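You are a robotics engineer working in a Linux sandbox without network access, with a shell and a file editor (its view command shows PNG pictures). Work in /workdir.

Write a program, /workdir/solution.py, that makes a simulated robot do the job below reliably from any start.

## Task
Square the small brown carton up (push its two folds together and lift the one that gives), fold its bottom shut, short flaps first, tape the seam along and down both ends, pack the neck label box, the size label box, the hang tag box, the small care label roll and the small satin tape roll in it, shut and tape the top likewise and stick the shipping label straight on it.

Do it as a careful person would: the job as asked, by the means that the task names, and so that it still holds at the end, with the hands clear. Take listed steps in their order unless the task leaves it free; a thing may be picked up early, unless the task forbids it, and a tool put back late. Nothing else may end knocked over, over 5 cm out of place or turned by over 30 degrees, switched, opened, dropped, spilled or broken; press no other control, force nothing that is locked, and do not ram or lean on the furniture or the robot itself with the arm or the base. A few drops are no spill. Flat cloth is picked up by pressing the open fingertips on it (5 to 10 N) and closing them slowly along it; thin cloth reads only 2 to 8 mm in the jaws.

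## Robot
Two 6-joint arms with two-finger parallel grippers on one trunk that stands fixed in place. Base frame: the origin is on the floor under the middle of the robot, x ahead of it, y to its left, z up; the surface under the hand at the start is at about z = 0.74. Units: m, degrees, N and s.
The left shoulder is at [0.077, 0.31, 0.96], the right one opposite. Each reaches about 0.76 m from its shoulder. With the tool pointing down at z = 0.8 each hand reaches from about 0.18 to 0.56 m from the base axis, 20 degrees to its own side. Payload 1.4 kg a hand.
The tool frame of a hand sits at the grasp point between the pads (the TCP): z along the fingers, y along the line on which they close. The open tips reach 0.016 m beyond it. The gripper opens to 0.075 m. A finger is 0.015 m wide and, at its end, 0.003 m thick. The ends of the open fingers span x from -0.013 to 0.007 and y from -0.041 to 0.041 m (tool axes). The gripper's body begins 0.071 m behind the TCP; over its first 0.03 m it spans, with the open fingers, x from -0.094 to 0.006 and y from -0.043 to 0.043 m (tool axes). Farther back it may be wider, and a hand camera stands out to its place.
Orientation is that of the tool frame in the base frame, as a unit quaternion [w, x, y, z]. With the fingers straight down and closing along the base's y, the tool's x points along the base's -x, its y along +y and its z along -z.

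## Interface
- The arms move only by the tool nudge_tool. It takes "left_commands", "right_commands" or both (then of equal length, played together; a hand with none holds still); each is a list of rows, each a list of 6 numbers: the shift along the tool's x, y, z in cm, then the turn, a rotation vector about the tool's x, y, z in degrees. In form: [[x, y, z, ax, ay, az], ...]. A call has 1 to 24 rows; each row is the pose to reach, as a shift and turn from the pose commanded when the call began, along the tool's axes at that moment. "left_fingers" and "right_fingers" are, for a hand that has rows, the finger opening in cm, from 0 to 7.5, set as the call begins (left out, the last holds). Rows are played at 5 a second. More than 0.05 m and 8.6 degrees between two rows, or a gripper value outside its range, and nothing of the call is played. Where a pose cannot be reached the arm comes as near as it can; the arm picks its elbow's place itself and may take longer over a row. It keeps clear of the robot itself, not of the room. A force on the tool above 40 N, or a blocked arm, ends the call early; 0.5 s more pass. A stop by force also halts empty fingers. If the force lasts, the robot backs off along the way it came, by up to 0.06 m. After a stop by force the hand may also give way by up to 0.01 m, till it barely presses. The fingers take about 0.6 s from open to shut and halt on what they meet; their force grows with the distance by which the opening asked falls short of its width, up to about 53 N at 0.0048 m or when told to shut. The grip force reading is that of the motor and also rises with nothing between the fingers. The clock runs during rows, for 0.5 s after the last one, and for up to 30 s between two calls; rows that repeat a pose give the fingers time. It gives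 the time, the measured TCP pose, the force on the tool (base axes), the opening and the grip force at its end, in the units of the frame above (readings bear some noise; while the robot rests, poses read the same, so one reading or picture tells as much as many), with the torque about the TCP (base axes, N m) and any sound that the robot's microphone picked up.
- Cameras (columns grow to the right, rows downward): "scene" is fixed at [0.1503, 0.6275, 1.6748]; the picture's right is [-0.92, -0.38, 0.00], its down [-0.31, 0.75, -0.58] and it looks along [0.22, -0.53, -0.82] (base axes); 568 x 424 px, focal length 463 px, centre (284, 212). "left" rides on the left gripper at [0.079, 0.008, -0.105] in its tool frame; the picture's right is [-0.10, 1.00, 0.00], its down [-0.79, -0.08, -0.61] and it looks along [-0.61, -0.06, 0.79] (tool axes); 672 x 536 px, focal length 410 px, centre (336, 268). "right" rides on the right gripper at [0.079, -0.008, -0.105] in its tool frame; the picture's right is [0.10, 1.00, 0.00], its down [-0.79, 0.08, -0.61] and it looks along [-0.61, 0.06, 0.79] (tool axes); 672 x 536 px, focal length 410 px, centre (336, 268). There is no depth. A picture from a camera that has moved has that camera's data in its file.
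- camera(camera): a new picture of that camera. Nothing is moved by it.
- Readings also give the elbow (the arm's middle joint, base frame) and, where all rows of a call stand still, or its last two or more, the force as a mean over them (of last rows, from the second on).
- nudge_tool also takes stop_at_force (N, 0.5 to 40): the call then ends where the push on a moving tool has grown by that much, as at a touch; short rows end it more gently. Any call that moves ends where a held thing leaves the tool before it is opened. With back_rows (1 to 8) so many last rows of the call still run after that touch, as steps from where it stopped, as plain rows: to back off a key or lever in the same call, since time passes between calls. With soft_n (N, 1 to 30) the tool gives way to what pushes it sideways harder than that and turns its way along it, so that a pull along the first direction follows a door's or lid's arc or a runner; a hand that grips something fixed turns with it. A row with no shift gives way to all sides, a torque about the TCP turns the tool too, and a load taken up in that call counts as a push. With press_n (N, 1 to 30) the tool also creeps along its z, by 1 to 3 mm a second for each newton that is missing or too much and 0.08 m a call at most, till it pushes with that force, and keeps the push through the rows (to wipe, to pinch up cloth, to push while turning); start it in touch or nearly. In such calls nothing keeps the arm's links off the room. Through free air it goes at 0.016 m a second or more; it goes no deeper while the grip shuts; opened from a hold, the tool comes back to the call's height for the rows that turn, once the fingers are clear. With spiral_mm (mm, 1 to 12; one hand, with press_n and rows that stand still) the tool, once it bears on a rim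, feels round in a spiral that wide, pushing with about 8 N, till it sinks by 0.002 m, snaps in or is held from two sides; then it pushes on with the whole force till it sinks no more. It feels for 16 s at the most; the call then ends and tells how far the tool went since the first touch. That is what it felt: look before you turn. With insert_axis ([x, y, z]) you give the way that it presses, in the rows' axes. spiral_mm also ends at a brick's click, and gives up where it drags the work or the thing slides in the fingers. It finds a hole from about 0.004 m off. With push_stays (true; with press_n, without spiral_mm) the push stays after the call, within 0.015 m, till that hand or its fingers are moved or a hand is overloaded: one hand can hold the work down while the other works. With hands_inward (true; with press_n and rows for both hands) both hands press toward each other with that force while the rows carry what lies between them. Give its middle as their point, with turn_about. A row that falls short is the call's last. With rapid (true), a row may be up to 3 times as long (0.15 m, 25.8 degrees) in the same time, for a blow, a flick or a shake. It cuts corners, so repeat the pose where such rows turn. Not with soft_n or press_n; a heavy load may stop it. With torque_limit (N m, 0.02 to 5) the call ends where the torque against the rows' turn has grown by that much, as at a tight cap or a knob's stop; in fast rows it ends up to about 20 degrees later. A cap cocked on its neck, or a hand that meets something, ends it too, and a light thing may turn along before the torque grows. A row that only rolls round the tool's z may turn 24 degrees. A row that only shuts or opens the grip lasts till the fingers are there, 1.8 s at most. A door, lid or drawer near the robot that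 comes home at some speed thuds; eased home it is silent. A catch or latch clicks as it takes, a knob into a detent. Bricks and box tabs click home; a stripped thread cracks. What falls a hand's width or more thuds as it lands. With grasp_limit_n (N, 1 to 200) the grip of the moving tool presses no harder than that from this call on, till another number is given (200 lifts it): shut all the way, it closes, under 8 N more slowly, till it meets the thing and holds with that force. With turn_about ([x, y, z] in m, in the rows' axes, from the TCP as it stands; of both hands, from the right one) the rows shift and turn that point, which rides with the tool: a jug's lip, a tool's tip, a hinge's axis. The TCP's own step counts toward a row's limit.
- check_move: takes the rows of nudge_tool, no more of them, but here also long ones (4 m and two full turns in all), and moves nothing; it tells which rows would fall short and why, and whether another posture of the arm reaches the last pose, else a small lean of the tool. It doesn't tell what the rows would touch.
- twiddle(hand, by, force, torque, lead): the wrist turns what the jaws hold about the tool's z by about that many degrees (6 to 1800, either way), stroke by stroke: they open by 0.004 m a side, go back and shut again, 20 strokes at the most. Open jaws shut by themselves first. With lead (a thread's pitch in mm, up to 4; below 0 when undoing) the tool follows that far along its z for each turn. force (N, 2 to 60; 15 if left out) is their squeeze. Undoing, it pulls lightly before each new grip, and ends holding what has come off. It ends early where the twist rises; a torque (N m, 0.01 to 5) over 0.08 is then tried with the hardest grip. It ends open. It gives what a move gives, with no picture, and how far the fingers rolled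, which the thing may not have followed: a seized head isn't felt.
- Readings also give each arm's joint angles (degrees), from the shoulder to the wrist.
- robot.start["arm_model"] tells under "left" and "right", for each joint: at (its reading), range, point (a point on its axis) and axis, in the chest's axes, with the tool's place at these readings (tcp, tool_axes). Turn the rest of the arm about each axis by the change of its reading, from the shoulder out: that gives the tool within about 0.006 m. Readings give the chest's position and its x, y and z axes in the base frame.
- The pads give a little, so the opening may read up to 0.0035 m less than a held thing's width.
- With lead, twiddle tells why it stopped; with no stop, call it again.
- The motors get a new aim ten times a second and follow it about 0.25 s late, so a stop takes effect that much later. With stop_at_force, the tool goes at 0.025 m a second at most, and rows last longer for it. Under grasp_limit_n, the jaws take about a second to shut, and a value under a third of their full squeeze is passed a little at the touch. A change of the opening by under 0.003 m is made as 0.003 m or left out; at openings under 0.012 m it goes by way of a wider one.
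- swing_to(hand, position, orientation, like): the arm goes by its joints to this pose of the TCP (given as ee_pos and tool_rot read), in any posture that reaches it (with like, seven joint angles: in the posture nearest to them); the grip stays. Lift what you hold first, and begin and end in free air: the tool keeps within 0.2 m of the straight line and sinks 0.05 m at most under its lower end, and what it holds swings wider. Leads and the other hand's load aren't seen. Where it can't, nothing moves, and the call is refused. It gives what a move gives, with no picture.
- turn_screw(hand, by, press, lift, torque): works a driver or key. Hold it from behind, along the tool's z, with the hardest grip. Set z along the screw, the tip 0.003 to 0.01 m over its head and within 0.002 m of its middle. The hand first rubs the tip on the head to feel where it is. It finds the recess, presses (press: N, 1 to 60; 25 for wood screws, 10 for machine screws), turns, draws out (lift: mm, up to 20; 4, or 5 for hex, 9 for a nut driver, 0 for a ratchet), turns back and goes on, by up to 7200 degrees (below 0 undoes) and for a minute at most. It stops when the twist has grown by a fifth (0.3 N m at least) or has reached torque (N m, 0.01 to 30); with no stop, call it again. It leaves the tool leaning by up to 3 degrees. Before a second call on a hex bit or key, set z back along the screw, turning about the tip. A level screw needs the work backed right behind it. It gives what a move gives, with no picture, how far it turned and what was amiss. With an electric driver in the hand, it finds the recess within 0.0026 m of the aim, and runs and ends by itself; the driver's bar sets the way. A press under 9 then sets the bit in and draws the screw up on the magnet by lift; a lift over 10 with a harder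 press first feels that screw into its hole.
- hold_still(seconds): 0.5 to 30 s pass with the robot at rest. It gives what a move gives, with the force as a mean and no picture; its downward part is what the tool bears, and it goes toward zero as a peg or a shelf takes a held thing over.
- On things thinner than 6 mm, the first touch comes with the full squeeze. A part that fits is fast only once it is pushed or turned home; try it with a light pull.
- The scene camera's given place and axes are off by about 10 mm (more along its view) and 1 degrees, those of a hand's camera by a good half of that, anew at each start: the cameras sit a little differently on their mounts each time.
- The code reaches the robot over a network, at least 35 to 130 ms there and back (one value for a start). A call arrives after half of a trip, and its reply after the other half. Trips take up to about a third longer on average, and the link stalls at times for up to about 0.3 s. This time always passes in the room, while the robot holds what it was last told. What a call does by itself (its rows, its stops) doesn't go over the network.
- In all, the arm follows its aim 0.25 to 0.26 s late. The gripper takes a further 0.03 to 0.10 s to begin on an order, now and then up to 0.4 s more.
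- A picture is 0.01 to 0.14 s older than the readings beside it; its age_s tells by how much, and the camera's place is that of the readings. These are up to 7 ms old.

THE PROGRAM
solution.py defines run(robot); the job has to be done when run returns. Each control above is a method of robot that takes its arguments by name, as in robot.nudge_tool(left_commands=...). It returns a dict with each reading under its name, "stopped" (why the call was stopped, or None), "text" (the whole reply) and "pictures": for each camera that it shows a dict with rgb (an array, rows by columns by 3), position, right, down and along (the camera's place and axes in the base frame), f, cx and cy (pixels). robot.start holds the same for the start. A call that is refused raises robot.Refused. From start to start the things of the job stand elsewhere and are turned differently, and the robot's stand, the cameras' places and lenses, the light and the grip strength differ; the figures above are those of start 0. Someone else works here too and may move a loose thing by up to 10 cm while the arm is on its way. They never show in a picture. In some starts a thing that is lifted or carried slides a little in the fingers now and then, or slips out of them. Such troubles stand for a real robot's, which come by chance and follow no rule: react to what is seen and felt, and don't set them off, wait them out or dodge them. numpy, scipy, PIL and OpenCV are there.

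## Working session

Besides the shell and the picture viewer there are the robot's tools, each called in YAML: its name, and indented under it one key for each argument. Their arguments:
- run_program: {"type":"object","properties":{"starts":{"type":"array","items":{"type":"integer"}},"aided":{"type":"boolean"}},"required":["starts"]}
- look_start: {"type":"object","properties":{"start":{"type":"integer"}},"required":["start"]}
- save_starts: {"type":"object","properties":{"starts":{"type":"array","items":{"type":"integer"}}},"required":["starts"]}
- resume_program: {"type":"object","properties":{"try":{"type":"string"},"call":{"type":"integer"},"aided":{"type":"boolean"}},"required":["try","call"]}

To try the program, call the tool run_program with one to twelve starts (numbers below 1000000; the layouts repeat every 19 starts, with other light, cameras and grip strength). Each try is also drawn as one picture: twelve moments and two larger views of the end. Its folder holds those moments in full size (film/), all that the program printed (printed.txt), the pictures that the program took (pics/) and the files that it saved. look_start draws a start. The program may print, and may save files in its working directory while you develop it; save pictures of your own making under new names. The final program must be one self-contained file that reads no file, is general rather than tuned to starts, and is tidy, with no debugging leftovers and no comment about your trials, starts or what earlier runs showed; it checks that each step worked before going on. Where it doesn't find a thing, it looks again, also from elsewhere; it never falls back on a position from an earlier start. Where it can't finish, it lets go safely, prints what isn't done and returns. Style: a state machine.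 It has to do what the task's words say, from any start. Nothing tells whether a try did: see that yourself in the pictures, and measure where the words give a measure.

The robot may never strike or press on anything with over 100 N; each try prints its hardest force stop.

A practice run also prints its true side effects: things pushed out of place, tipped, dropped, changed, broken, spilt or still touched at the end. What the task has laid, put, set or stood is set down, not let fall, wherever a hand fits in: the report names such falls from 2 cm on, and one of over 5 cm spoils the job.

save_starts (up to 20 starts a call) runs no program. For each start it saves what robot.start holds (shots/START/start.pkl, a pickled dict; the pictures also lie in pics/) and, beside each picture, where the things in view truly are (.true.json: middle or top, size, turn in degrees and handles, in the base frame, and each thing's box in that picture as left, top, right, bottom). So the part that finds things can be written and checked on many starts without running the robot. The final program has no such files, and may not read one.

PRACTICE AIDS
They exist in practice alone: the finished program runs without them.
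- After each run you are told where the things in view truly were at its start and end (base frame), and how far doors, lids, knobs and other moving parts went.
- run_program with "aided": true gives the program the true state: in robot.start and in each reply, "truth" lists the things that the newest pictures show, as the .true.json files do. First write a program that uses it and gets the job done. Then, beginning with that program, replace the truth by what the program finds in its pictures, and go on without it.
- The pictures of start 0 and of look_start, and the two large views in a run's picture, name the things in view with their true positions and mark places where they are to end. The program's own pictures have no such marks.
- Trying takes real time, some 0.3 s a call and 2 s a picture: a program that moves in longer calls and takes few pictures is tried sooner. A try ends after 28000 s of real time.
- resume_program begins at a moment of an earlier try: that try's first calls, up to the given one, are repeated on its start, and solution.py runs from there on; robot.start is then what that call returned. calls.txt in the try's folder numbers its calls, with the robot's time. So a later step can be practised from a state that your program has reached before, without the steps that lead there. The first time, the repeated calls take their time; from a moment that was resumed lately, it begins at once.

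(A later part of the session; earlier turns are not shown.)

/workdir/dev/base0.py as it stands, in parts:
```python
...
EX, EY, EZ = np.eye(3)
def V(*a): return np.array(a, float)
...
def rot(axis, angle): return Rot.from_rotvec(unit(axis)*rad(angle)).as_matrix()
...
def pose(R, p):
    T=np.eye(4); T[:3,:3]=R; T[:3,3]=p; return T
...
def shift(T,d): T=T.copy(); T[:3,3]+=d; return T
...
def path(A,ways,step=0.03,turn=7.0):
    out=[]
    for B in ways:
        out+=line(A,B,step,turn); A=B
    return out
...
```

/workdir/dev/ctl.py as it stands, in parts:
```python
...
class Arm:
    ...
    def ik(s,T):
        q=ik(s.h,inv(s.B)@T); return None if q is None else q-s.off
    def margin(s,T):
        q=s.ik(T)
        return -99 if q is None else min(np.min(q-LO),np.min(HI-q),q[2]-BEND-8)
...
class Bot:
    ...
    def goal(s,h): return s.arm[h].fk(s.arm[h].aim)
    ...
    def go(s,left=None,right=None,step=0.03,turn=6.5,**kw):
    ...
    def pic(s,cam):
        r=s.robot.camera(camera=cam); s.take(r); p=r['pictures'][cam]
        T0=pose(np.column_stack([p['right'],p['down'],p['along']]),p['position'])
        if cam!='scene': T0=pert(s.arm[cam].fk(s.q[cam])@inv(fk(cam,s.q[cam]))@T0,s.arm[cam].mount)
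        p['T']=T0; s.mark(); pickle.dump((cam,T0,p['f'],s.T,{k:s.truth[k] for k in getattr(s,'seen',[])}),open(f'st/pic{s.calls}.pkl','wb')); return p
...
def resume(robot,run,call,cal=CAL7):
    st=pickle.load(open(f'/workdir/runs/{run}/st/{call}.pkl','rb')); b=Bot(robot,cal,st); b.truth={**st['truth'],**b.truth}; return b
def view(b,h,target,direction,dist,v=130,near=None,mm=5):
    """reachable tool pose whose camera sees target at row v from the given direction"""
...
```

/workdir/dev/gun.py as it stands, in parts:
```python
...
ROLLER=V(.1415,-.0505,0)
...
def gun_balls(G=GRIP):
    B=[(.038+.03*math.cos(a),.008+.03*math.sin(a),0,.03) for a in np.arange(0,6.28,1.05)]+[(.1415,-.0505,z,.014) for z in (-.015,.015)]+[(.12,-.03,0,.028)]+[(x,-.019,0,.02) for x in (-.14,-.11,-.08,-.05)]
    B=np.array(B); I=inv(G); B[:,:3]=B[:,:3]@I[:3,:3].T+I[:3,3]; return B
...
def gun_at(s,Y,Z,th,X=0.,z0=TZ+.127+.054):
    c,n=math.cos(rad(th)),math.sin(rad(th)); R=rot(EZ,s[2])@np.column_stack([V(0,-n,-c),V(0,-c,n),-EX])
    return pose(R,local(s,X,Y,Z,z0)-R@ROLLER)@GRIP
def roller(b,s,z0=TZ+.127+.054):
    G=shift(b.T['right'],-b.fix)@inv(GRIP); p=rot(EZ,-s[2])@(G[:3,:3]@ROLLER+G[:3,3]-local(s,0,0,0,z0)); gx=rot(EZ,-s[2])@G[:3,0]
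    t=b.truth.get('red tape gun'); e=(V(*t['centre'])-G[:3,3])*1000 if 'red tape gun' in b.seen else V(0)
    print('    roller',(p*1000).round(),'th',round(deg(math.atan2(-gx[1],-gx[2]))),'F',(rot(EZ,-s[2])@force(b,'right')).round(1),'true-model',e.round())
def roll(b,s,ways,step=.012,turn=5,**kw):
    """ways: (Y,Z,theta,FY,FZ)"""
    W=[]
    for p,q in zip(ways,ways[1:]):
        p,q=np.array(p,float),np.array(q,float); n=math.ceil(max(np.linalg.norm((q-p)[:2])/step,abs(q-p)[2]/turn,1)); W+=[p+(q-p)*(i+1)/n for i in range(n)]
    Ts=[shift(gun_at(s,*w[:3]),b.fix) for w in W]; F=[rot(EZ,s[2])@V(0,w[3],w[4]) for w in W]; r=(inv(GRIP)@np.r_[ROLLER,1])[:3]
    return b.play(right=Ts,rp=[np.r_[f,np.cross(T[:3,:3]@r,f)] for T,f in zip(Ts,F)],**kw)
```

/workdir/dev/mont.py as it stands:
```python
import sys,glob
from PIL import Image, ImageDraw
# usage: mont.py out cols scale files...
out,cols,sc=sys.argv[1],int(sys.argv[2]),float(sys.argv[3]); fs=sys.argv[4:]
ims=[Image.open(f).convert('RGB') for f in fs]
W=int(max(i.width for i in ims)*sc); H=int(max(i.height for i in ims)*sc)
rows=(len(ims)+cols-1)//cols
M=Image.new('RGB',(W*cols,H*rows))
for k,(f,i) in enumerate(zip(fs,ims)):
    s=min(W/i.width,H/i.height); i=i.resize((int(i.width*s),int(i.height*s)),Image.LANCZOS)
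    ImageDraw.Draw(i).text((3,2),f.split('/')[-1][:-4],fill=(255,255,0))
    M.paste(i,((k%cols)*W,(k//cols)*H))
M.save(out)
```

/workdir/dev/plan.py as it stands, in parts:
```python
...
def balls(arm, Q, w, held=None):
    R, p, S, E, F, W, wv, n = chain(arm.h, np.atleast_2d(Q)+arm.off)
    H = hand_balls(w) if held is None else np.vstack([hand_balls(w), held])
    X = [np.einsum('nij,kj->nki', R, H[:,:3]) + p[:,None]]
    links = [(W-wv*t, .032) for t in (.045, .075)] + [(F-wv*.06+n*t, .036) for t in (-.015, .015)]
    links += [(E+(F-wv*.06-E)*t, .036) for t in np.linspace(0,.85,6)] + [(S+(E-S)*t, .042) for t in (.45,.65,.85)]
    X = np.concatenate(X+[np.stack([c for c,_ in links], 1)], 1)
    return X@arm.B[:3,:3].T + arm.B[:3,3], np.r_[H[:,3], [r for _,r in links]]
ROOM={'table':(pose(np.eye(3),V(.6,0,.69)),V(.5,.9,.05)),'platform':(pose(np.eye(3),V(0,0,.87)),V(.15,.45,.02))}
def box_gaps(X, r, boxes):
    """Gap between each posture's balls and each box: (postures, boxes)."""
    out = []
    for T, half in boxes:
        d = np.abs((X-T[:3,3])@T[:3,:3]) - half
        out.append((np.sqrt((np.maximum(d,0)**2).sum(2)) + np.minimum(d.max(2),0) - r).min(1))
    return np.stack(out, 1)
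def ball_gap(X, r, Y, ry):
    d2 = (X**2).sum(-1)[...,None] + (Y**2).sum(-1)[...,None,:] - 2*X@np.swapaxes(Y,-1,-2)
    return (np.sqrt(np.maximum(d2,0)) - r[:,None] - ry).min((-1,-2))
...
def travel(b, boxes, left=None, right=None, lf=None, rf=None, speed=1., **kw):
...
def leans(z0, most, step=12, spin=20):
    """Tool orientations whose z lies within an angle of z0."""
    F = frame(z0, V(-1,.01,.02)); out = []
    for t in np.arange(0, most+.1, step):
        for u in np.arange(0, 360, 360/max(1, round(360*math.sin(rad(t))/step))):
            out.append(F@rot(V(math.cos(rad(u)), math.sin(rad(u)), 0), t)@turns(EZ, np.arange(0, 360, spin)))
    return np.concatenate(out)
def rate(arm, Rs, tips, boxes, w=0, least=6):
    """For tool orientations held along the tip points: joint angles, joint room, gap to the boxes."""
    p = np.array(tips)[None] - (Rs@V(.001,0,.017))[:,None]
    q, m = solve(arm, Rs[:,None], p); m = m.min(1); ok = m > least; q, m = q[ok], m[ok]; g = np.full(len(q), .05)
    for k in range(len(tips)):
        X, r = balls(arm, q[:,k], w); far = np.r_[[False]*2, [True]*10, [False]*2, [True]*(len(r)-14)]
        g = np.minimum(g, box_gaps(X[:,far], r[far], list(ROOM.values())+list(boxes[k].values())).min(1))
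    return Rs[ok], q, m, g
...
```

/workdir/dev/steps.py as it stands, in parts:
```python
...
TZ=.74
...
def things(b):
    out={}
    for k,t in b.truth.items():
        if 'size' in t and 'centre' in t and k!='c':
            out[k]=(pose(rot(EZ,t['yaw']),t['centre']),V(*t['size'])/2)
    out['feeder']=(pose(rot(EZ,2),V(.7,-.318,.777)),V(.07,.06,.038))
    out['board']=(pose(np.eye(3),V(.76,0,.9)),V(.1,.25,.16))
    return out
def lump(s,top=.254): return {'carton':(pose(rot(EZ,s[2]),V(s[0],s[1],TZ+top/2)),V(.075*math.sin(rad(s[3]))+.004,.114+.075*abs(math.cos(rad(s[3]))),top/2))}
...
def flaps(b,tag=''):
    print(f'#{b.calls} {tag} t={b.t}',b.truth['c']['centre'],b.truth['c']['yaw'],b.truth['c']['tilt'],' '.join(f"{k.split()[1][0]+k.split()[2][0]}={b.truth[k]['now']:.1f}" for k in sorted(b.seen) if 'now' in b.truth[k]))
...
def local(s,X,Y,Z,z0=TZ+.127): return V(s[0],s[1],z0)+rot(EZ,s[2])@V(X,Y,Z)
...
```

View /workdir/tmp/m.png

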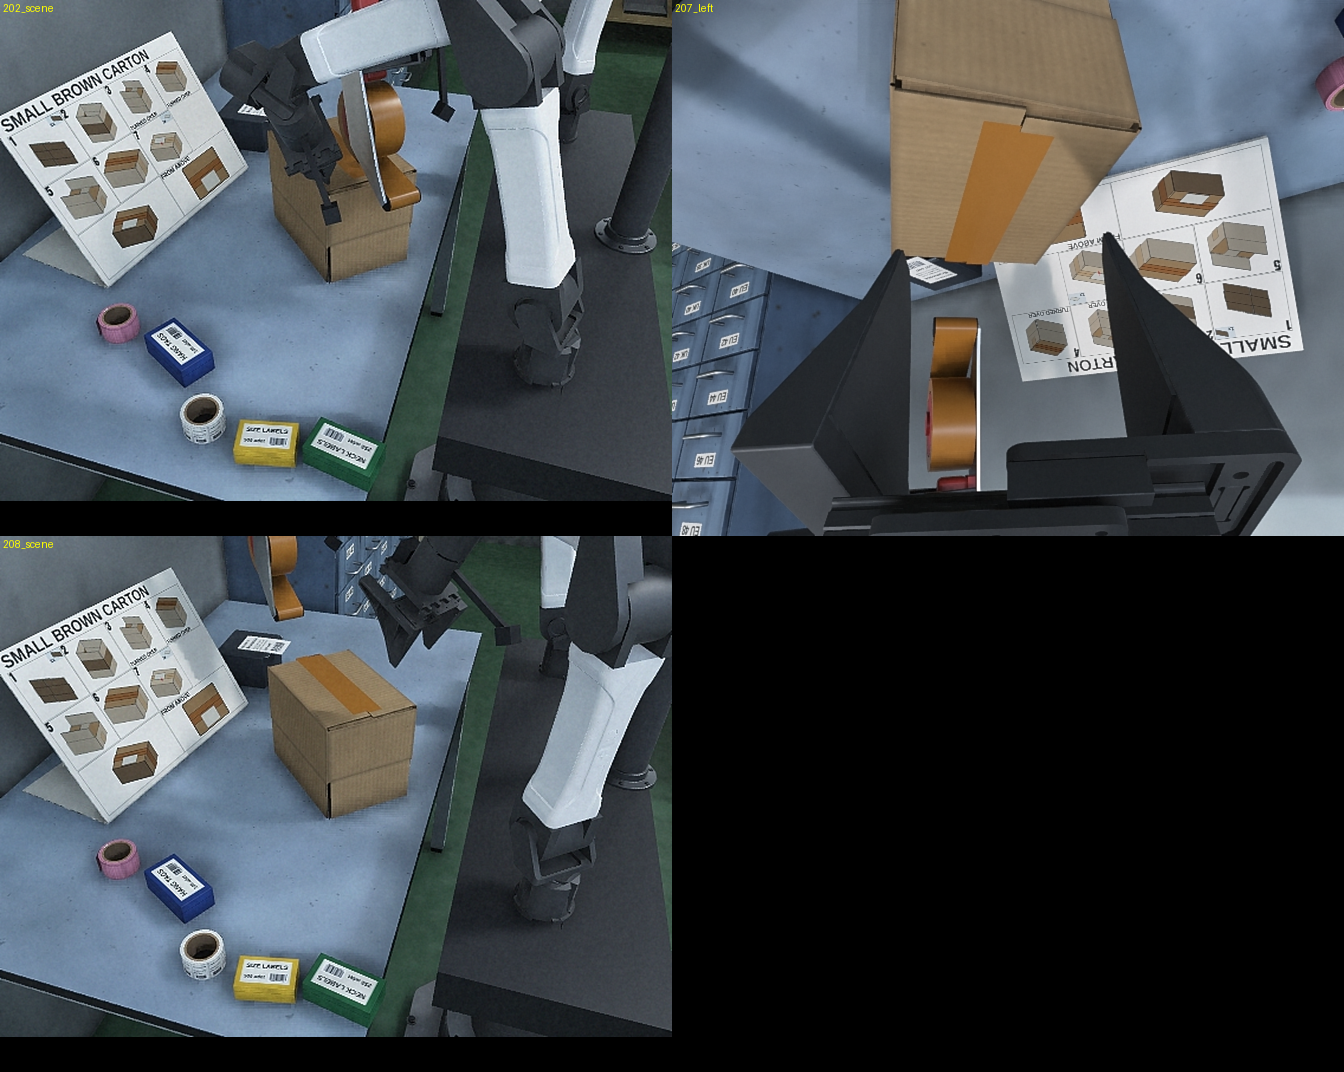

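```bash
cd /workdir
cat > tmp/s1.py <<'E'
import sys; sys.path.insert(0,'/workdir/dev')
from gun import *
import json
j=json.load(open('/workdir/runs/041_start7/pics/208_scene.json'))
def bp(u,v,z):
    d=np.array(j['along'])+np.array(j['right'])*(u-j['cx'])/j['f']+np.array(j['down'])*(v-j['cy'])/j['f']; p=np.array(j['position']); return p+d*(z-p[2])/d[2]
print(bp(530,200,.89),bp(505,200,.89),bp(462,310,.89),bp(368,375,.89),bp(445,100,.89))
Z={'off':[0]*6,'mount':[0]*6,'base':[0]*6}; A={h:Arm(h,Z) for h in SIDES}
held=gun_balls(); Rs=leans(-EZ,66,11,30)
room=list(ROOM.values())+[(pose(np.eye(3),V(0,0,1.1)),V(.03,.03,.25))]
def test(x,y,psi,z0,thf=56):
    s=(x,y,psi,90); W=[(-.1255,-.05,-15),(-.11,.012,0),(0,.012,0),(.05,.012,20),(.11,.012,45),(.1255,0,thf),(.1255,-.05,thf),(.16,-.05,thf)]
    Ts=[gun_at(s,*w,z0=z0) for w in W]; m=min(A['right'].margin(T) for T in Ts)
    if m<8: return None
    Q=np.array([A['right'].ik(T) for T in Ts]); Y,ry=balls(A['right'],Q,.022,held); gr=box_gaps(Y[:,:-3],ry[:-3],room).min()
    best=(-1,)
    for Ya in (-.06,0,.05,.09):
        R,q,ml,g=rate(A['left'],Rs,[local(s,.06,Ya,0,z0)],[lump(s,z0-TZ)],least=10)
        if not len(q): continue
        X,r=balls(A['left'],q[:,0],0); G=np.min([ball_gap(X,r,Y[k],ry) for k in range(2,len(W))],0); G[g<0]=-1; i=np.argmax(G)
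        if G[i]>best[0]: best=(G[i],Ya,rot(EZ,-psi)@R[i][:,2],rot(EZ,-psi)@R[i][:,0],ml[i])
    return round(m),round(gr*1000),round(best[0]*1000),best[1:]
for z0 in (.921,.845):
  for x,y in ((.41,-.02),(.45,-.05),(.41,-.1),(.45,.05)):
    for psi in (0,20,35,45,55,65):
        r=test(x,y,psi,z0); print(z0,x,y,psi,r and (r[:3],[np.round(v,2) for v in r[3]]))
E
python3 tmp/s1.py | sed 's/np.float64//g; s/array//g'
```

```text
[-0.0297  0.0691  0.89  ] [0.0098 0.0814 0.89  ] [0.0653 0.3451 0.89  ] [0.1653 0.4794 0.89  ] [ 0.1313 -0.2491  0.89  ]
0.921 0.41 -0.02 0 None
0.921 0.41 -0.02 20 ((27, 37, -16), [(0.05), ([ 0.09, -0.81, -0.57]), ([-0.12,  0.56, -0.82]), (55.11)])
0.921 0.41 -0.02 35 ((35, 12, 8), [(0.09), ([-0.37, -0.84, -0.41]), ([-0.57,  0.55, -0.61]), (28.77)])
0.921 0.41 -0.02 45 ((28, -18, 16), [(0.09), ([-0.34, -0.85, -0.41]), ([-0.43,  0.52, -0.74]), (38.68)])
0.921 0.41 -0.02 55 ((24, -25, 39), [(-0.06), ([-0.84, -0.35, -0.41]), ([ 0.02,  0.73, -0.68]), (10.53)])
0.921 0.41 -0.02 65 ((21, -17, 48), [(-0.06), ([-0.89, -0.2 , -0.41]), ([ 0.34,  0.29, -0.89]), (22.41)])
0.921 0.45 -0.05 0 None
0.921 0.45 -0.05 20 ((32, 59, -15), [(0.09), ([-0.01, -0.54, -0.84]), ([-0.17,  0.83, -0.54]), (39.99)])
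0.921 0.45 -0.05 35 ((32, 37, 13), [(0.09), ([-0.37, -0.84, -0.41]), ([-0.57,  0.55, -0.61]), (30.96)])
0.921 0.45 -0.05 45 ((26, 14, 31), [(0.09), ([-0.51, -0.76, -0.41]), ([-0.47,  0.64, -0.61]), (31.55)])
0.921 0.45 -0.05 55 ((22, 16, 45), [(-0.06), ([-0.75, -0.52, -0.41]), ([-0.32,  0.83, -0.46]), (20.73)])
0.921 0.45 -0.05 65 ((16, 30, 47), [(-0.06), ([-0.75, -0.34, -0.57]), ([-0.62,  0.67,  0.41]), (16.6)])
0.921 0.41 -0.1 0 ((15, 83, -27), [(0.09), ([ 0.18, -0.8 , -0.57]), ([-0.8 ,  0.22, -0.56]), (46.14)])
0.921 0.41 -0.1 20 ((29, 44, -7), [(0.09), ([-0.32, -0.86, -0.41]), ([-0.74,  0.49, -0.46]), (27.39)])
0.921 0.41 -0.1 35 ((26, 3, 31), [(0.09), ([-0.53, -0.74, -0.41]), ([-0.2 ,  0.58, -0.79]), (28.83)])
0.921 0.41 -0.1 45 ((22, -6, 34), [(0.09), ([-0.86, -0.32, -0.41]), ([ 0.42,  0.04, -0.91]), (15.27)])
0.921 0.41 -0.1 55 ((16, -7, 46), [(-0.06), ([-0.84, -0.35, -0.41]), ([ 0.29,  0.34, -0.89]), (18.78)])
0.921 0.41 -0.1 65 None
0.921 0.45 0.05 0 None
0.921 0.45 0.05 20 None
0.921 0.45 0.05 35 ((41, 29, -8), [(0.09), ([-0.24, -0.65, -0.72]), ([ 0.  ,  0.74, -0.67]), (44.8)])
0.921 0.45 0.05 45 ((37, 20, 4), [(0.09), ([-0.51, -0.76, -0.41]), ([ 0.39,  0.22, -0.89]), (24.29)])
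0.921 0.45 0.05 55 ((30, 3, 15), [(0.09), ([-0.31, -0.86, -0.41]), ([-0.26,  0.49, -0.83]), (34.12)])
0.921 0.45 0.05 65 ((25, -1, 41), [(-0.06), ([-0.75, -0.34, -0.57]), ([-0.62,  0.67,  0.41]), (18.62)])
0.845 0.41 -0.02 0 None
0.845 0.41 -0.02 20 ((15, 25, -4), [(0.09), ([-0.1 , -0.81, -0.57]), ([-0.22,  0.58, -0.78]), (40.89)])
0.845 0.41 -0.02 35 ((20, 6, 27), [(0.09), ([-0.48, -0.67, -0.57]), ([-0.12,  0.69, -0.71]), (34.76)])
0.845 0.41 -0.02 45 ((12, -18, 30), [(0.09), ([-0.51, -0.76, -0.41]), ([-0.04,  0.49, -0.87]), (30.63)])
0.845 0.41 -0.02 55 None
0.845 0.41 -0.02 65 None
0.845 0.45 -0.05 0 None
0.845 0.45 -0.05 20 ((18, 29, 2), [(0.05), ([-0.06, -0.69, -0.72]), ([-0.19,  0.72, -0.67]), (55.44)])
0.845 0.45 -0.05 35 ((17, 25, 31), [(0.09), ([-0.53, -0.74, -0.41]), ([-0.59,  0.67, -0.46]), (24.02)])
0.845 0.45 -0.05 45 ((8, 10, 33), [(0.09), ([-0.77, -0.49, -0.41]), ([ 0.22,  0.39, -0.89]), (22.02)])
0.845 0.45 -0.05 55 None
0.845 0.45 -0.05 65 None
0.845 0.41 -0.1 0 None
0.845 0.41 -0.1 20 ((15, 25, 9), [(0.09), ([-0.24, -0.65, -0.72]), ([-0.25,  0.76, -0.6 ]), (49.15)])
0.845 0.41 -0.1 35 ((9, 3, 32), [(0.09), ([-0.67, -0.62, -0.41]), ([ 0.15,  0.42, -0.89]), (23.24)])
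0.845 0.41 -0.1 45 None
0.845 0.41 -0.1 55 None
0.845 0.41 -0.1 65 None
0.845 0.45 0.05 0 None
0.845 0.45 0.05 20 None
0.845 0.45 0.05 35 ((26, 25, 12), [(0.09), ([-0.53, -0.74, -0.41]), ([ 0.24,  0.33, -0.91]), (22.07)])
0.845 0.45 0.05 45 ((24, 10, 25), [(0.09), ([-0.34, -0.85, -0.41]), ([-0.43,  0.52, -0.74]), (30.16)])
0.845 0.45 0.05 55 ((15, -7, 26), [(0.09), ([-0.4 , -0.72, -0.57]), ([-0.25,  0.69, -0.68]), (42.84)])
0.845 0.45 0.05 65 None
```

```bash
cd /workdir; python3 dev/mont.py tmp/m.png 5 0.47 $(for k in $(seq 0 18); do ls shots/$k/pics/*scene.png; done); python3 - <<'E'
import json,glob
for k in range(19):
    j=json.load(open(glob.glob(f'/workdir/shots/{k}/pics/*scene.json')[0])); print(k,[round(v,2) for v in j['position']],end='; ')
E
```

```text
0 [0.15, 0.63, 1.67]; 1 [0.29, 0.04, 1.78]; 2 [-0.49, -1.38, 2.28]; 3 [0.17, -0.6, 1.57]; 4 [0.17, -0.62, 1.5]; 5 [0.24, -0.79, 1.44]; 6 [0.03, 0.79, 1.48]; 7 [0.15, 0.86, 1.43]; 8 [0.13, 0.48, 1.71]; 9 [0.06, 1.53, 1.78]; 10 [0.05, -0.62, 1.54]; 11 [0.02, -1.3, 1.17]; 12 [-0.39, -0.93, 2.05]; 13 [0.3, -0.65, 1.49]; 14 [0.19, 0.77, 1.38]; 15 [0.14, -0.62, 1.89]; 16 [0.41, 0.74, 1.33]; 17 [0.29, -0.68, 1.55]; 18 [0.08, -0.59, 1.47]; 
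```

View /workdir/tmp/m.png

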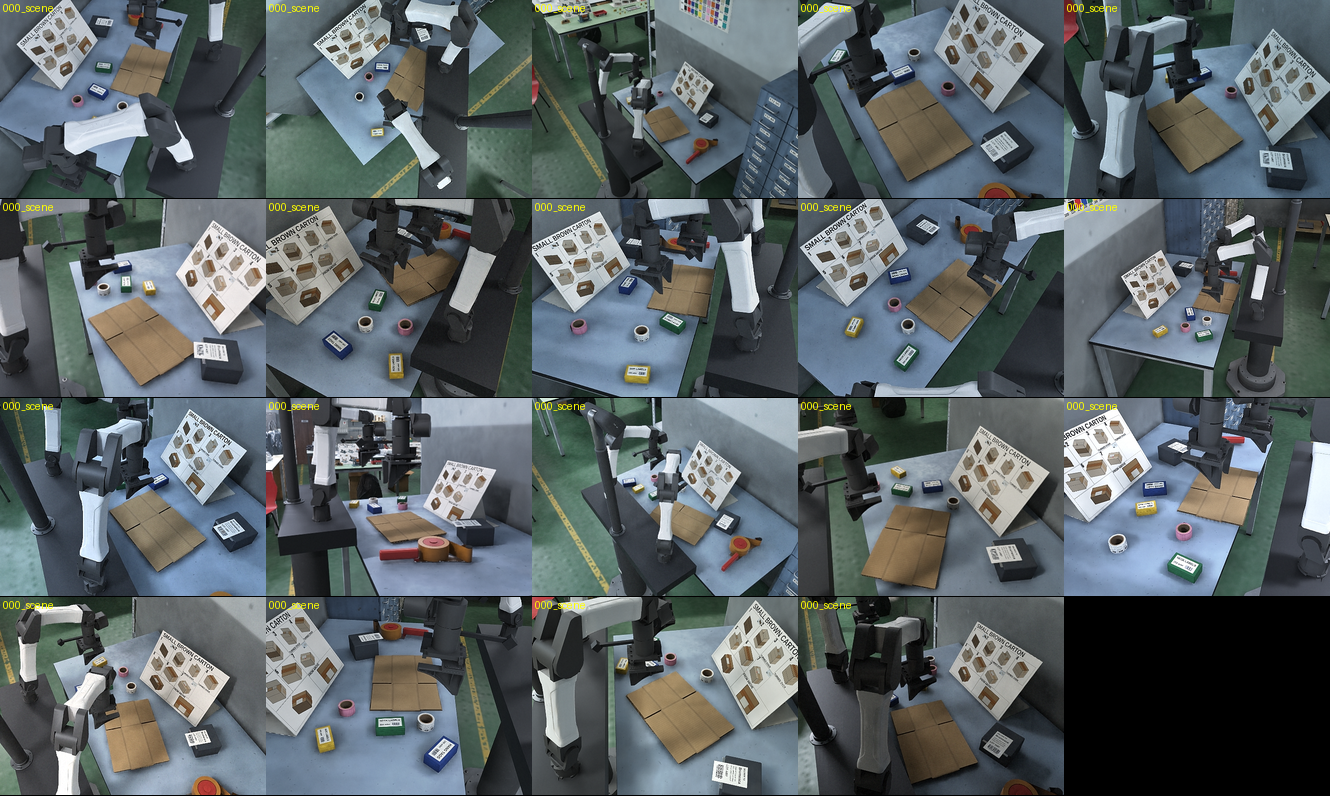

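```bash
cd /workdir; sed -i "s/ROOM={'table':(pose(np.eye(3),V(.6,0,.69)),V(.5,.9,.05)),'platform':(pose(np.eye(3),V(0,0,.87)),V(.15,.45,.02))}/ROOM={'table':(pose(np.eye(3),V(.6,0,.69)),V(.5,.9,.05)),'platform':(pose(np.eye(3),V(0,0,.825)),V(.167,.45,.035)),'mast':(pose(np.eye(3),V(-.045,0,1.2)),V(.025,.025,.35))}/" dev/plan.py
cat > solution.py <<'E'
import sys; sys.path.insert(0,'/workdir/dev')
from gun import *
def run(robot):
    b=resume(robot,'040_start7',154); s=(.409,-.02,45,90); arm=b.arm['right']; arm.held=gun_balls(); arm.load=(.45,V(.062,-.01,0)); b.fix=V(.002,.002,.007)
    b.go(left=shift(b.goal('left'),EZ*.02),lp=[EZ*0]); B={**things(b),**lump(s,.181)}; B.pop('red tape gun'); la=b.arm['left']
    T=view(b,'left',local(s,0,.115,.03),rot(EZ,45)@V(-.8,-.5,-.35),.36)
    for w in ((.1,.012,30),(.1255,0,56),(.12,-.05,56),(.16,-.05,56)):
        q=arm.ik(gun_at(s,*w)); Y,ry=balls(arm,q,.022,arm.held); print(w,arm.margin(gun_at(s,*w)),q.round(),ball_gap(*balls(la,la.ik(T),.075),Y[0],ry),box_gaps(Y[:,:-3],ry[:-3],list(ROOM.values())))
    travel(b,B,left=T,lf=.075); b.pic('left')
    W=[(.09,.012,-10,0,-5),(.10,.012,56,0,-5),(.112,.011,56,0,-3),(.119,.005,56,0,0),(.119,-.005,56,0,0),(.112,-.05,56,0,0),(.15,-.05,56,0,0),(.18,-.05,56,0,0)]
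    for i,j in ((0,1),(1,3),(3,5),(5,6),(6,7)):
        roll(b,s,W[i:j+1],step=.008); flaps(b,str(W[j])); roller(b,s)
        if j in (1,5,7): b.pic('left')
E
DRY=1 python3 dev/dry.py 040_start7 154 | grep -v '^#\|>\|roller'
```

```text
Traceback (most recent call last):
  File "/workdir/dev/dry.py", line 32, in <module>
    R=Fake(*sys.argv[1:3]); runpy.run_path('/workdir/solution.py')['run'](R); print('dry ok, t=',R.t,file=sys.stderr)
                            ~~~~~~~~~~~~~~~~~~~~~~~~~~~~~~~~~~~~~~~~~~~~~^^^
  File "/workdir/solution.py", line 8, in run
    q=arm.ik(gun_at(s,*w)); Y,ry=balls(arm,q,.022,arm.held); print(w,arm.margin(gun_at(s,*w)),q.round(),ball_gap(*balls(la,la.ik(T),.075),Y[0],ry),box_gaps(Y[:,:-3],ry[:-3],list(ROOM.values())))
                                                                                                                           ~~~~~^^^
  File "/workdir/dev/ctl.py", line 18, in ik
    q=ik(s.h,inv(s.B)@T); return None if q is None else q-s.off
             ~~~~~~~~^~
ValueError: matmul: Input operand 1 does not have enough dimensions (has 0, gufunc core with signature (n?,k),(k,m?)->(n?,m?) requires 1)
```

```bash
cd /workdir; sed -i "s/rot(EZ,45)@V(-.8,-.5,-.35),.36)/rot(EZ,45)@V(-.55,-.75,-.3),.36)/" solution.py; DRY=1 python3 dev/dry.py 040_start7 154 2>&1 | grep -v '^#\|>\|roller' | tail -6
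```

```text
dry ok, t= 18.200000000000003
(0.1, 0.012, 30) 48.967891058346964 [ 70.  -3. 126. -32. 114. -29.] [0.1899] [[0.179  0.1625 0.1144]]
(0.1255, 0, 56) 41.276405654466394 [ 85.  16. 122. -47. 130. -55.] [0.1034] [[0.167  0.1221 0.0496]]
(0.12, -0.05, 56) 29.49968964057299 [ 85.  23. 127. -59. 129. -55.] [0.0856] [[0.117  0.0746 0.0528]]
(0.16, -0.05, 56) 32.31128599721095 [ 89.  27. 120. -56. 134. -55.] [0.0657] [[0.117  0.0696 0.0301]]
```

resume_program:
  try: "040_start7"
  call: 154
  aided: true

```text
start 7: the program ran to its end; ended at 286 s after 13 calls; force stops 0; side effects: ship gun is still touched; picture: runs/042_start7/film.png
truly, at the start (base frame, m): small brown carton middle [0.335, -0.004, 0.742], turned -87.0 degrees; neck label box middle [0.322, 0.181, 0.757], turned -19.0 degrees; small brown carton inside top [0.29, -0.006, 0.818], turned -87.0 degrees; size label box middle [0.365, 0.431, 0.755], turned -167.0 degrees; hang tag box middle [0.584, 0.002, 0.758], turned -90.0 degrees; small care label roll middle [0.416, 0.265, 0.756], turned -94.0 degrees; small satin tape roll middle [0.654, 0.303, 0.756], turned -13.0 degrees; shipping label middle [0.667, -0.318, 0.815], turned -88.0 degrees; small brown carton front bottom flap middle [0.246, -0.008, 0.742], turned to 0.0 degrees (shut 90.0, open 0.0); small brown carton left bottom flap middle [0.248, 0.027, 0.748], turned to 0.0 degrees (shut 90.0, open 0.0); small brown carton left wall middle [0.333, 0.032, 0.748], turned to 2.0 degrees (shut 90.0, open 0.0); small brown carton back bottom flap middle [0.254, -0.158, 0.751], turned to 0.0 degrees (shut 90.0, open 0.0); small brown carton back wall middle [0.343, -0.153, 0.751], turned to 178.0 degrees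 (shut 90.0, open 0.0); small brown carton left top flap middle [0.418, 0.036, 0.748], turned to 0.0 degrees (shut 90.0, open 0.0); small brown carton front top flap middle [0.423, 0.001, 0.742], turned to 0.0 degrees (shut 90.0, open 0.0); small brown carton back top flap middle [0.431, -0.148, 0.751], turned to 0.0 degrees (shut 90.0, open 0.0)
truly, at the end (base frame, m): neck label box middle [0.27, 0.418, 0.757], turned -10.0 degrees; size label box middle [0.365, 0.431, 0.755], turned -167.0 degrees; hang tag box middle [0.54, 0.329, 0.758], turned -28.0 degrees; small care label roll middle [0.457, 0.421, 0.756], turned -94.0 degrees; small satin tape roll middle [0.654, 0.303, 0.756], turned -13.0 degrees; shipping label middle [0.667, -0.318, 0.815], turned -88.0 degrees; red tape gun middle [0.22, 0.171, 0.991], turned -43.0 degrees; small brown carton left wall middle [0.34, 0.043, 0.866], turned to 87.8 degrees (shut 90.0, open 0.0); small brown carton left top flap middle [0.34, 0.044, 0.782], turned to -1.1 degrees (shut 90.0, open 0.0); small brown carton left bottom flap middle [0.367, 0.016, 0.913], turned to 90.0 degrees (shut 90.0, open 0.0); small brown carton back wall middle [0.476, 0.02, 0.866], turned to 92.2 degrees (shut 90.0, open 0.0); small brown carton back bottom flap middle [0.45, -0.008, 0.917], turned to 90.2 degrees (shut 90.0, open 0.0); small brown carton front bottom flap middle [0.393, -0.06, 0.917], turned to 90.3 degrees (shut 90.0, open 0.0); small brown carton back top flap middle [0.475, 0.019, 0.778], turned to 1.4 degrees (shut 90.0, open 0.0)
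truly, parts that move: small brown carton front bottom flap turns from 90 (shut) to 0 (open) degrees: 0 at the start, 0 to 90.3 on the way, 90.3 at the end; small brown carton left bottom flap turns from 90 (shut) to 0 (open) degrees: 0 at the start, 0 to 90 on the way, 90 at the end; small brown carton left wall turns from 90 (shut) to 0 (open) degrees: 2 at the start, 2 to 87.9 on the way, 87.8 at the end; small brown carton back bottom flap turns from 90 (shut) to 0 (open) degrees: 0 at the start, 0 to 90.3 on the way, 90.2 at the end; small brown carton back wall turns from 90 (shut) to 0 (open) degrees: 178 at the start, 92.1 to 178 on the way, 92.2 at the end; small brown carton left top flap turns from 90 (shut) to 0 (open) degrees: 0 at the start, -1.1 to 0 on the way, -1.1 at the end; small brown carton front top flap turns from 90 (shut) to 0 (open) degrees: 0 at the start, 0 to 0 on the way, 0 at the end; small brown carton back top flap turns from 90 (shut) to 0 (open) degrees: 0 at the start, 0 to 3.6 on the way, 1.4 at the end
(0.1, 0.012, 30) 48.967891058346964 [ 70.  -3. 126. -32. 114. -29.] [0.1899] [[0.179  0.1625 0.1144]]
(0.1255, 0, 56) 41.276405654466394 [ 85.  16. 122. -47. 130. -55.] [0.1034] [[0.167  0.1221 0.0496]]
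(0.12, -0.05, 56) 29.49968964057299 [ 85.  23. 127. -59. 129. -55.] [0.0856] [[0.117  0.0746 0.0528]]
(0.16, -0.05, 56) 32.31128599721095 [ 89.  27. 120. -56. 134. -55.] [0.0657] [[0.117  0.0696 0.0301]]
  >157 ["left hand out of reach, approached as far as the arm can: row 2 (row 2: the arm would meet the robot's body; short by 0.007 m and 7.0 degrees)"]
  >160 ['heard: rip']
#160 (0.1, 0.012, 56, 0, -5) t=278.8 [0.365, -0.086, 0.866] -44.0 90 bb=90.2 bt=1.4 bw=92.2 fb=90.3 lb=90.0 lt=-1.1 lw=87.8
    roller [-12. 111. -33.] th 54 F [-2.  -1.5  5. ] true-model [-0.  1. -0.]
#162 (0.119, 0.005, 56, 0, 0) t=280.2 [0.367, -0.088, 0.866] -43.0 90 bb=90.2 bt=1.4 bw=92.2 fb=90.3 lb=90.0 lt=-1.1 lw=87.8
    roller [  0. 120.   1.] th 56 F [-1.6 -0.6  4.1] true-model [ 1.  1. -1.]
#163 (0.112, -0.05, 56, 0, 0) t=282.4 [0.367, -0.088, 0.866] -43.0 90 bb=90.2 bt=1.4 bw=92.2 fb=90.3 lb=90.0 lt=-1.1 lw=87.8
    roller [  2. 108. -52.] th 56 F [-3.3 -0.   3.4] true-model [-1.  1. -1.]
#165 (0.15, -0.05, 56, 0, 0) t=284.1 [0.367, -0.088, 0.866] -43.0 90 bb=90.2 bt=1.4 bw=92.2 fb=90.3 lb=90.0 lt=-1.1 lw=87.8
    roller [  2. 150. -49.] th 55 F [-1.7 -0.5  2.8] true-model [ 0.  1. -1.]
  >166 ['heard: snap']
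#166 (0.18, -0.05, 56, 0, 0) t=285.5 [0.367, -0.088, 0.866] -43.0 90 bb=90.2 bt=1.4 bw=92.2 fb=90.3 lb=90.0 lt=-1.1 lw=87.8
    roller [  3. 182. -51.] th 55 F [-1.2 -0.6  2.5] true-model [ 1.  1. -1.]
```

```bash
cd /workdir; python3 dev/mont.py tmp/m.png 3 0.7 $(ls runs/042_start7/pics/*left.png | tail -3)
```

```text
(no output)
```

View /workdir/tmp/m.png

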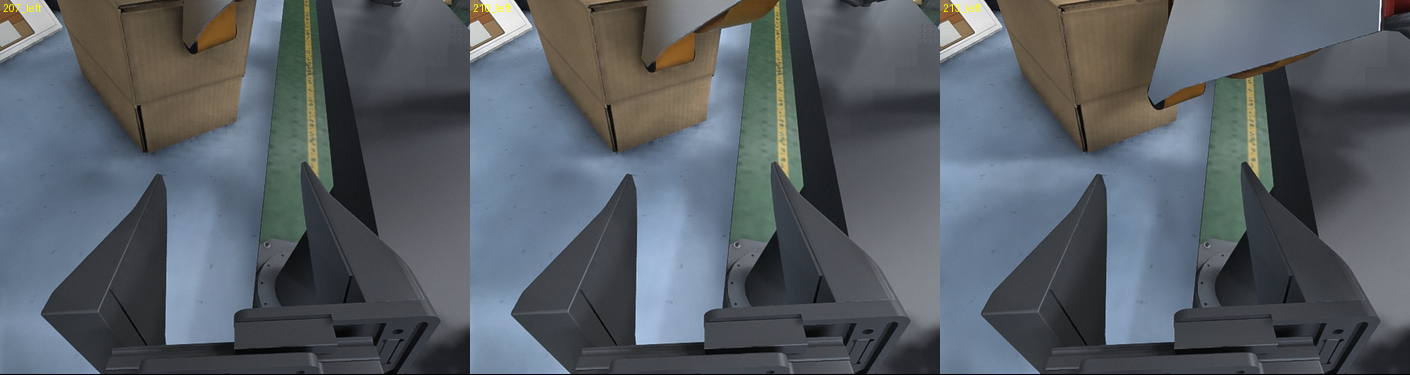

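```bash
cd /workdir
cat > solution.py <<'E'
import sys; sys.path.insert(0,'/workdir/dev')
from gun import *
def run(robot):
    b=resume(robot,'042_start7',159); s=(.409,-.02,45,90); arm=b.arm['right']; arm.held=gun_balls(); arm.load=(.45,V(.062,-.01,0)); b.fix=V(.002,.002,.007)
    W=[(.09,.012,-10,0,-5),(.075,.012,10,0,-5),(.075,.012,56,0,-5),(.10,.012,56,0,-4),(.112,.010,56,0,-1),(.119,.004,56,0,0),(.119,-.005,56,0,0),(.112,-.05,56,0,0),(.18,-.05,56,0,0),(.18,.05,20,0,0),(-.1,.1,0,0,0)]
    for i,j in ((0,2),(2,3),(3,5),(5,7),(7,8),(8,10)):
        roll(b,s,W[i:j+1],step=.006 if j<8 else .025); flaps(b,str(W[j])); roller(b,s)
    b.pic('scene')
E
DRY=1 python3 dev/dry.py 042_start7 159 -q; cat runs/042_start7/calls.txt | sed -n '155,161p' | cut -c1-100
```

```text
155 267.8 s nudge_tool
156 273.5 s nudge_tool
157 274.4 s nudge_tool
158 275.3 s swing_to
159 275.4 s camera
160 278.8 s nudge_tool
161 278.8 s cameradry ok, t= 14.999999999999998
```

resume_program:
  try: "042_start7"
  call: 159
  aided: true

```text
start 7: the program ran to its end; ended at 291 s after 7 calls; force stops 0; side effects: ship gun is still touched; picture: runs/043_start7/film.png
truly, at the start (base frame, m): small brown carton middle [0.335, -0.004, 0.742], turned -87.0 degrees; neck label box middle [0.322, 0.181, 0.757], turned -19.0 degrees; small brown carton inside top [0.29, -0.006, 0.818], turned -87.0 degrees; size label box middle [0.365, 0.431, 0.755], turned -167.0 degrees; hang tag box middle [0.584, 0.002, 0.758], turned -90.0 degrees; small care label roll middle [0.416, 0.265, 0.756], turned -94.0 degrees; small satin tape roll middle [0.654, 0.303, 0.756], turned -13.0 degrees; shipping label middle [0.667, -0.318, 0.815], turned -88.0 degrees; small brown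 carton front bottom flap middle [0.246, -0.008, 0.742], turned to 0.0 degrees (shut 90.0, open 0.0); small brown carton left bottom flap middle [0.248, 0.027, 0.748], turned to 0.0 degrees (shut 90.0, open 0.0); small brown carton left wall middle [0.333, 0.032, 0.748], turned to 2.0 degrees (shut 90.0, open 0.0); small brown carton back bottom flap middle [0.254, -0.158, 0.751], turned to 0.0 degrees (shut 90.0, open 0.0); small brown carton back wall middle [0.343, -0.153, 0.751], turned to 178.0 degrees (shut 90.0, open 0.0); small brown carton left top flap middle [0.418, 0.036, 0.748], turned to 0.0 degrees (shut 90.0, open 0.0); small brown carton front top flap middle [0.423, 0.001, 0.742], turned to 0.0 degrees (shut 90.0, open 0.0); small brown carton back top flap middle [0.431, -0.148, 0.751], turned to 0.0 degrees (shut 90.0, open 0.0)
truly, at the end (base frame, m): small brown carton middle [0.363, -0.083, 0.866], turned -44.0 degrees; neck label box middle [0.27, 0.418, 0.757], turned -10.0 degrees; size label box middle [0.365, 0.431, 0.755], turned -167.0 degrees; hang tag box middle [0.54, 0.329, 0.758], turned -28.0 degrees; small care label roll middle [0.457, 0.421, 0.756], turned -94.0 degrees; small satin tape roll middle [0.654, 0.303, 0.756], turned -13.0 degrees; shipping label middle [0.667, -0.318, 0.815], turned -88.0 degrees; red tape gun middle [0.518, -0.127, 1.153], turned 60.0 degrees; small brown carton left wall middle [0.338, 0.048, 0.866], turned to 87.8 degrees (shut 90.0, open 0.0); small brown carton left top flap middle [0.337, 0.049, 0.782], turned to -1.1 degrees (shut 90.0, open 0.0); small brown carton left bottom flap middle [0.364, 0.02, 0.913], turned to 89.9 degrees (shut 90.0, open 0.0); small brown carton back bottom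 flap middle [0.447, -0.004, 0.917], turned to 90.2 degrees (shut 90.0, open 0.0); small brown carton front bottom flap middle [0.389, -0.056, 0.917], turned to 90.2 degrees (shut 90.0, open 0.0); small brown carton back wall middle [0.473, 0.023, 0.866], turned to 92.2 degrees (shut 90.0, open 0.0); small brown carton back top flap middle [0.473, 0.023, 0.778], turned to 1.4 degrees (shut 90.0, open 0.0)
truly, parts that move: small brown carton front bottom flap turns from 90 (shut) to 0 (open) degrees: 0 at the start, 0 to 90.3 on the way, 90.2 at the end; small brown carton left bottom flap turns from 90 (shut) to 0 (open) degrees: 0 at the start, 0 to 90 on the way, 89.9 at the end; small brown carton left wall turns from 90 (shut) to 0 (open) degrees: 2 at the start, 2 to 87.9 on the way, 87.8 at the end; small brown carton back bottom flap turns from 90 (shut) to 0 (open) degrees: 0 at the start, 0 to 90.3 on the way, 90.2 at the end; small brown carton back wall turns from 90 (shut) to 0 (open) degrees: 178 at the start, 92.1 to 178 on the way, 92.2 at the end; small brown carton left top flap turns from 90 (shut) to 0 (open) degrees: 0 at the start, -1.1 to 0 on the way, -1.1 at the end; small brown carton front top flap turns from 90 (shut) to 0 (open) degrees: 0 at the start, 0 to 0 on the way, 0 at the end; small brown carton back top flap turns from 90 (shut) to 0 (open) degrees: 0 at the start, 0 to 3.6 on the way, 1.4 at the end
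  >160 ['heard: rip']
#160 (0.075, 0.012, 56, 0, -5) t=278.8 [0.355, -0.074, 0.866] -45.0 90 bb=90.2 bt=1.7 bw=92.2 fb=90.3 lb=90.0 lt=-1.1 lw=87.8
    roller [ 7. 85.  7.] th 55 F [-2.  -1.1 -0.6] true-model [1. 1. 1.]
#161 (0.1, 0.012, 56, 0, -4) t=280.4 [0.355, -0.074, 0.866] -45.0 90 bb=90.2 bt=1.7 bw=92.2 fb=90.3 lb=90.0 lt=-1.1 lw=87.8
    roller [-1. 97.  7.] th 56 F [-0.9  0.5  0.5] true-model [ 1. -0.  1.]
#162 (0.119, 0.004, 56, 0, 0) t=282.0 [0.355, -0.074, 0.866] -45.0 90 bb=90.2 bt=1.7 bw=92.2 fb=90.3 lb=89.9 lt=-1.1 lw=87.8
    roller [  2. 119.   3.] th 56 F [-1.8 -0.6  3.5] true-model [ 1.  1. -1.]
#163 (0.112, -0.05, 56, 0, 0) t=284.6 [0.363, -0.083, 0.866] -44.0 90 bb=90.2 bt=1.4 bw=92.2 fb=90.2 lb=89.9 lt=-1.1 lw=87.8
    roller [  3. 112. -50.] th 56 F [-1.8 -0.4  3.7] true-model [-2.  1. -1.]
  >164 ['heard: snap']
#164 (0.18, -0.05, 56, 0, 0) t=285.7 [0.363, -0.083, 0.866] -44.0 90 bb=90.2 bt=1.4 bw=92.2 fb=90.2 lb=89.9 lt=-1.1 lw=87.8
    roller [  4. 186. -51.] th 55 F [-0.3 -1.1  1.8] true-model [ 0.  1. -1.]
#165 (-0.1, 0.1, 0, 0, 0) t=290.4 [0.363, -0.083, 0.866] -44.0 90 bb=90.2 bt=1.4 bw=92.2 fb=90.2 lb=89.9 lt=-1.1 lw=87.8
    roller [   2. -106.   99.] th 0 F [-1.1  0.9  3.6] true-model [-0.  1. -7.]
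```

```bash
cd /workdir; cat > dev/crop.py <<'E'
import sys,glob,cv2,numpy as np
run,cam,n,x0,y0,x1,y1,sc=sys.argv[1:9]; fs=sorted(glob.glob(f'/workdir/runs/{run}*/pics/*{cam}.png'),key=lambda f:int(f.split('/')[-1].split('_')[0]))[-int(n):]
cv2.imwrite('/workdir/tmp/m.png',np.hstack([cv2.resize(cv2.imread(f)[int(y0):int(y1),int(x0):int(x1)],None,fx=float(sc),fy=float(sc),interpolation=cv2.INTER_CUBIC) for f in fs]))
E
python3 dev/crop.py 043 scene 1 200 70 400 260 2.5
```

```text
(no output)
```

View /workdir/tmp/m.png

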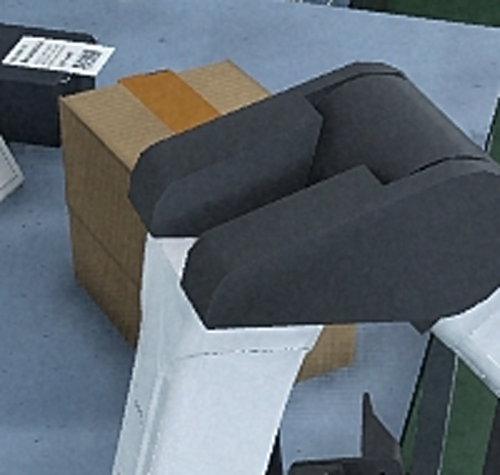

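```bash
cd /workdir; cat > solution.py <<'E'
import sys; sys.path.insert(0,'/workdir/dev')
from gun import *
def run(robot):
    b=resume(robot,'043_start7',166); s=(.417,-.029,46,90); arm=b.arm['right']; arm.held=gun_balls(); arm.load=(.45,V(.062,-.01,0)); b.fix=V(.002,.002,.007)
    B={**things(b),**lump(s,.181)}; B.pop('red tape gun')
    travel(b,B,left=view(b,'left',local(s,0,.11,.04),rot(EZ,45)@V(0,-.85,-.5),.26),right=gun_at(s,-.2,.06,0)); b.pic('left')
E
DRY=1 python3 dev/dry.py 043_start7 166 -q
```

```text
dry ok, t= 3.2
```

resume_program:
  try: "043_start7"
  call: 166

```text
start 7: the program ran to its end; ended at 294 s after 2 calls; force stops 0; side effects: ship gun is still touched; picture: runs/044_start7/film.png
truly, at the start (base frame, m): small brown carton middle [0.335, -0.004, 0.742], turned -87.0 degrees; neck label box middle [0.322, 0.181, 0.757], turned -19.0 degrees; small brown carton inside top [0.29, -0.006, 0.818], turned -87.0 degrees; size label box middle [0.365, 0.431, 0.755], turned -167.0 degrees; hang tag box middle [0.584, 0.002, 0.758], turned -90.0 degrees; small care label roll middle [0.416, 0.265, 0.756], turned -94.0 degrees; small satin tape roll middle [0.654, 0.303, 0.756], turned -13.0 degrees; shipping label middle [0.667, -0.318, 0.815], turned -88.0 degrees; small brown carton front bottom flap middle [0.246, -0.008, 0.742], turned to 0.0 degrees (shut 90.0, open 0.0); small brown carton left bottom flap middle [0.248, 0.027, 0.748], turned to 0.0 degrees (shut 90.0, open 0.0); small brown carton left wall middle [0.333, 0.032, 0.748], turned to 2.0 degrees (shut 90.0, open 0.0); small brown carton back bottom flap middle [0.254, -0.158, 0.751], turned to 0.0 degrees (shut 90.0, open 0.0); small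 brown carton back wall middle [0.343, -0.153, 0.751], turned to 178.0 degrees (shut 90.0, open 0.0); small brown carton left top flap middle [0.418, 0.036, 0.748], turned to 0.0 degrees (shut 90.0, open 0.0); small brown carton front top flap middle [0.423, 0.001, 0.742], turned to 0.0 degrees (shut 90.0, open 0.0); small brown carton back top flap middle [0.431, -0.148, 0.751], turned to 0.0 degrees (shut 90.0, open 0.0)
truly, at the end (base frame, m): small brown carton middle [0.363, -0.083, 0.866], turned -44.0 degrees; neck label box middle [0.27, 0.418, 0.757], turned -10.0 degrees; small brown carton inside top [0.416, -0.028, 0.911], turned -44.0 degrees; size label box middle [0.365, 0.431, 0.755], turned -167.0 degrees; hang tag box middle [0.54, 0.329, 0.758], turned -28.0 degrees; small care label roll middle [0.457, 0.421, 0.756], turned -94.0 degrees; small satin tape roll middle [0.654, 0.303, 0.756], turned -13.0 degrees; shipping label middle [0.667, -0.318, 0.815], turned -88.0 degrees; red tape gun middle [0.593, -0.207, 1.106], turned 118.0 degrees; small brown carton left wall middle [0.338, 0.048, 0.866], turned to 87.8 degrees (shut 90.0, open 0.0); small brown carton left bottom flap middle [0.364, 0.02, 0.913], turned to 89.9 degrees (shut 90.0, open 0.0); small brown carton left top flap middle [0.337, 0.049, 0.782], turned to -1.1 degrees (shut 90.0, open 0.0); small brown carton back bottom flap middle [0.447, -0.004, 0.917], turned to 90.2 degrees (shut 90.0, open 0.0); small brown carton front bottom flap middle [0.389, -0.056, 0.917], turned to 90.2 degrees (shut 90.0, open 0.0); small brown carton back wall middle [0.473, 0.023, 0.866], turned to 92.2 degrees (shut 90.0, open 0.0); small brown carton back top flap middle [0.473, 0.023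, 0.778], turned to 1.4 degrees (shut 90.0, open 0.0)
truly, parts that move: small brown carton front bottom flap turns from 90 (shut) to 0 (open) degrees: 0 at the start, 0 to 90.3 on the way, 90.2 at the end; small brown carton left bottom flap turns from 90 (shut) to 0 (open) degrees: 0 at the start, 0 to 90 on the way, 89.9 at the end; small brown carton left wall turns from 90 (shut) to 0 (open) degrees: 2 at the start, 2 to 87.8 on the way, 87.8 at the end; small brown carton back bottom flap turns from 90 (shut) to 0 (open) degrees: 0 at the start, 0 to 90.2 on the way, 90.2 at the end; small brown carton back wall turns from 90 (shut) to 0 (open) degrees: 178 at the start, 92.2 to 178 on the way, 92.2 at the end; small brown carton left top flap turns from 90 (shut) to 0 (open) degrees: 0 at the start, -1.1 to 0 on the way, -1.1 at the end; small brown carton front top flap turns from 90 (shut) to 0 (open) degrees: 0 at the start, 0 to 0 on the way, 0 at the end; small brown carton back top flap turns from 90 (shut) to 0 (open) degrees: 0 at the start, 0 to 1.7 on the way, 1.4 at the end
```

```bash
cd /workdir; python3 dev/crop.py 044 left 1 100 0 572 330 1.3
```

```text
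(no output)
```

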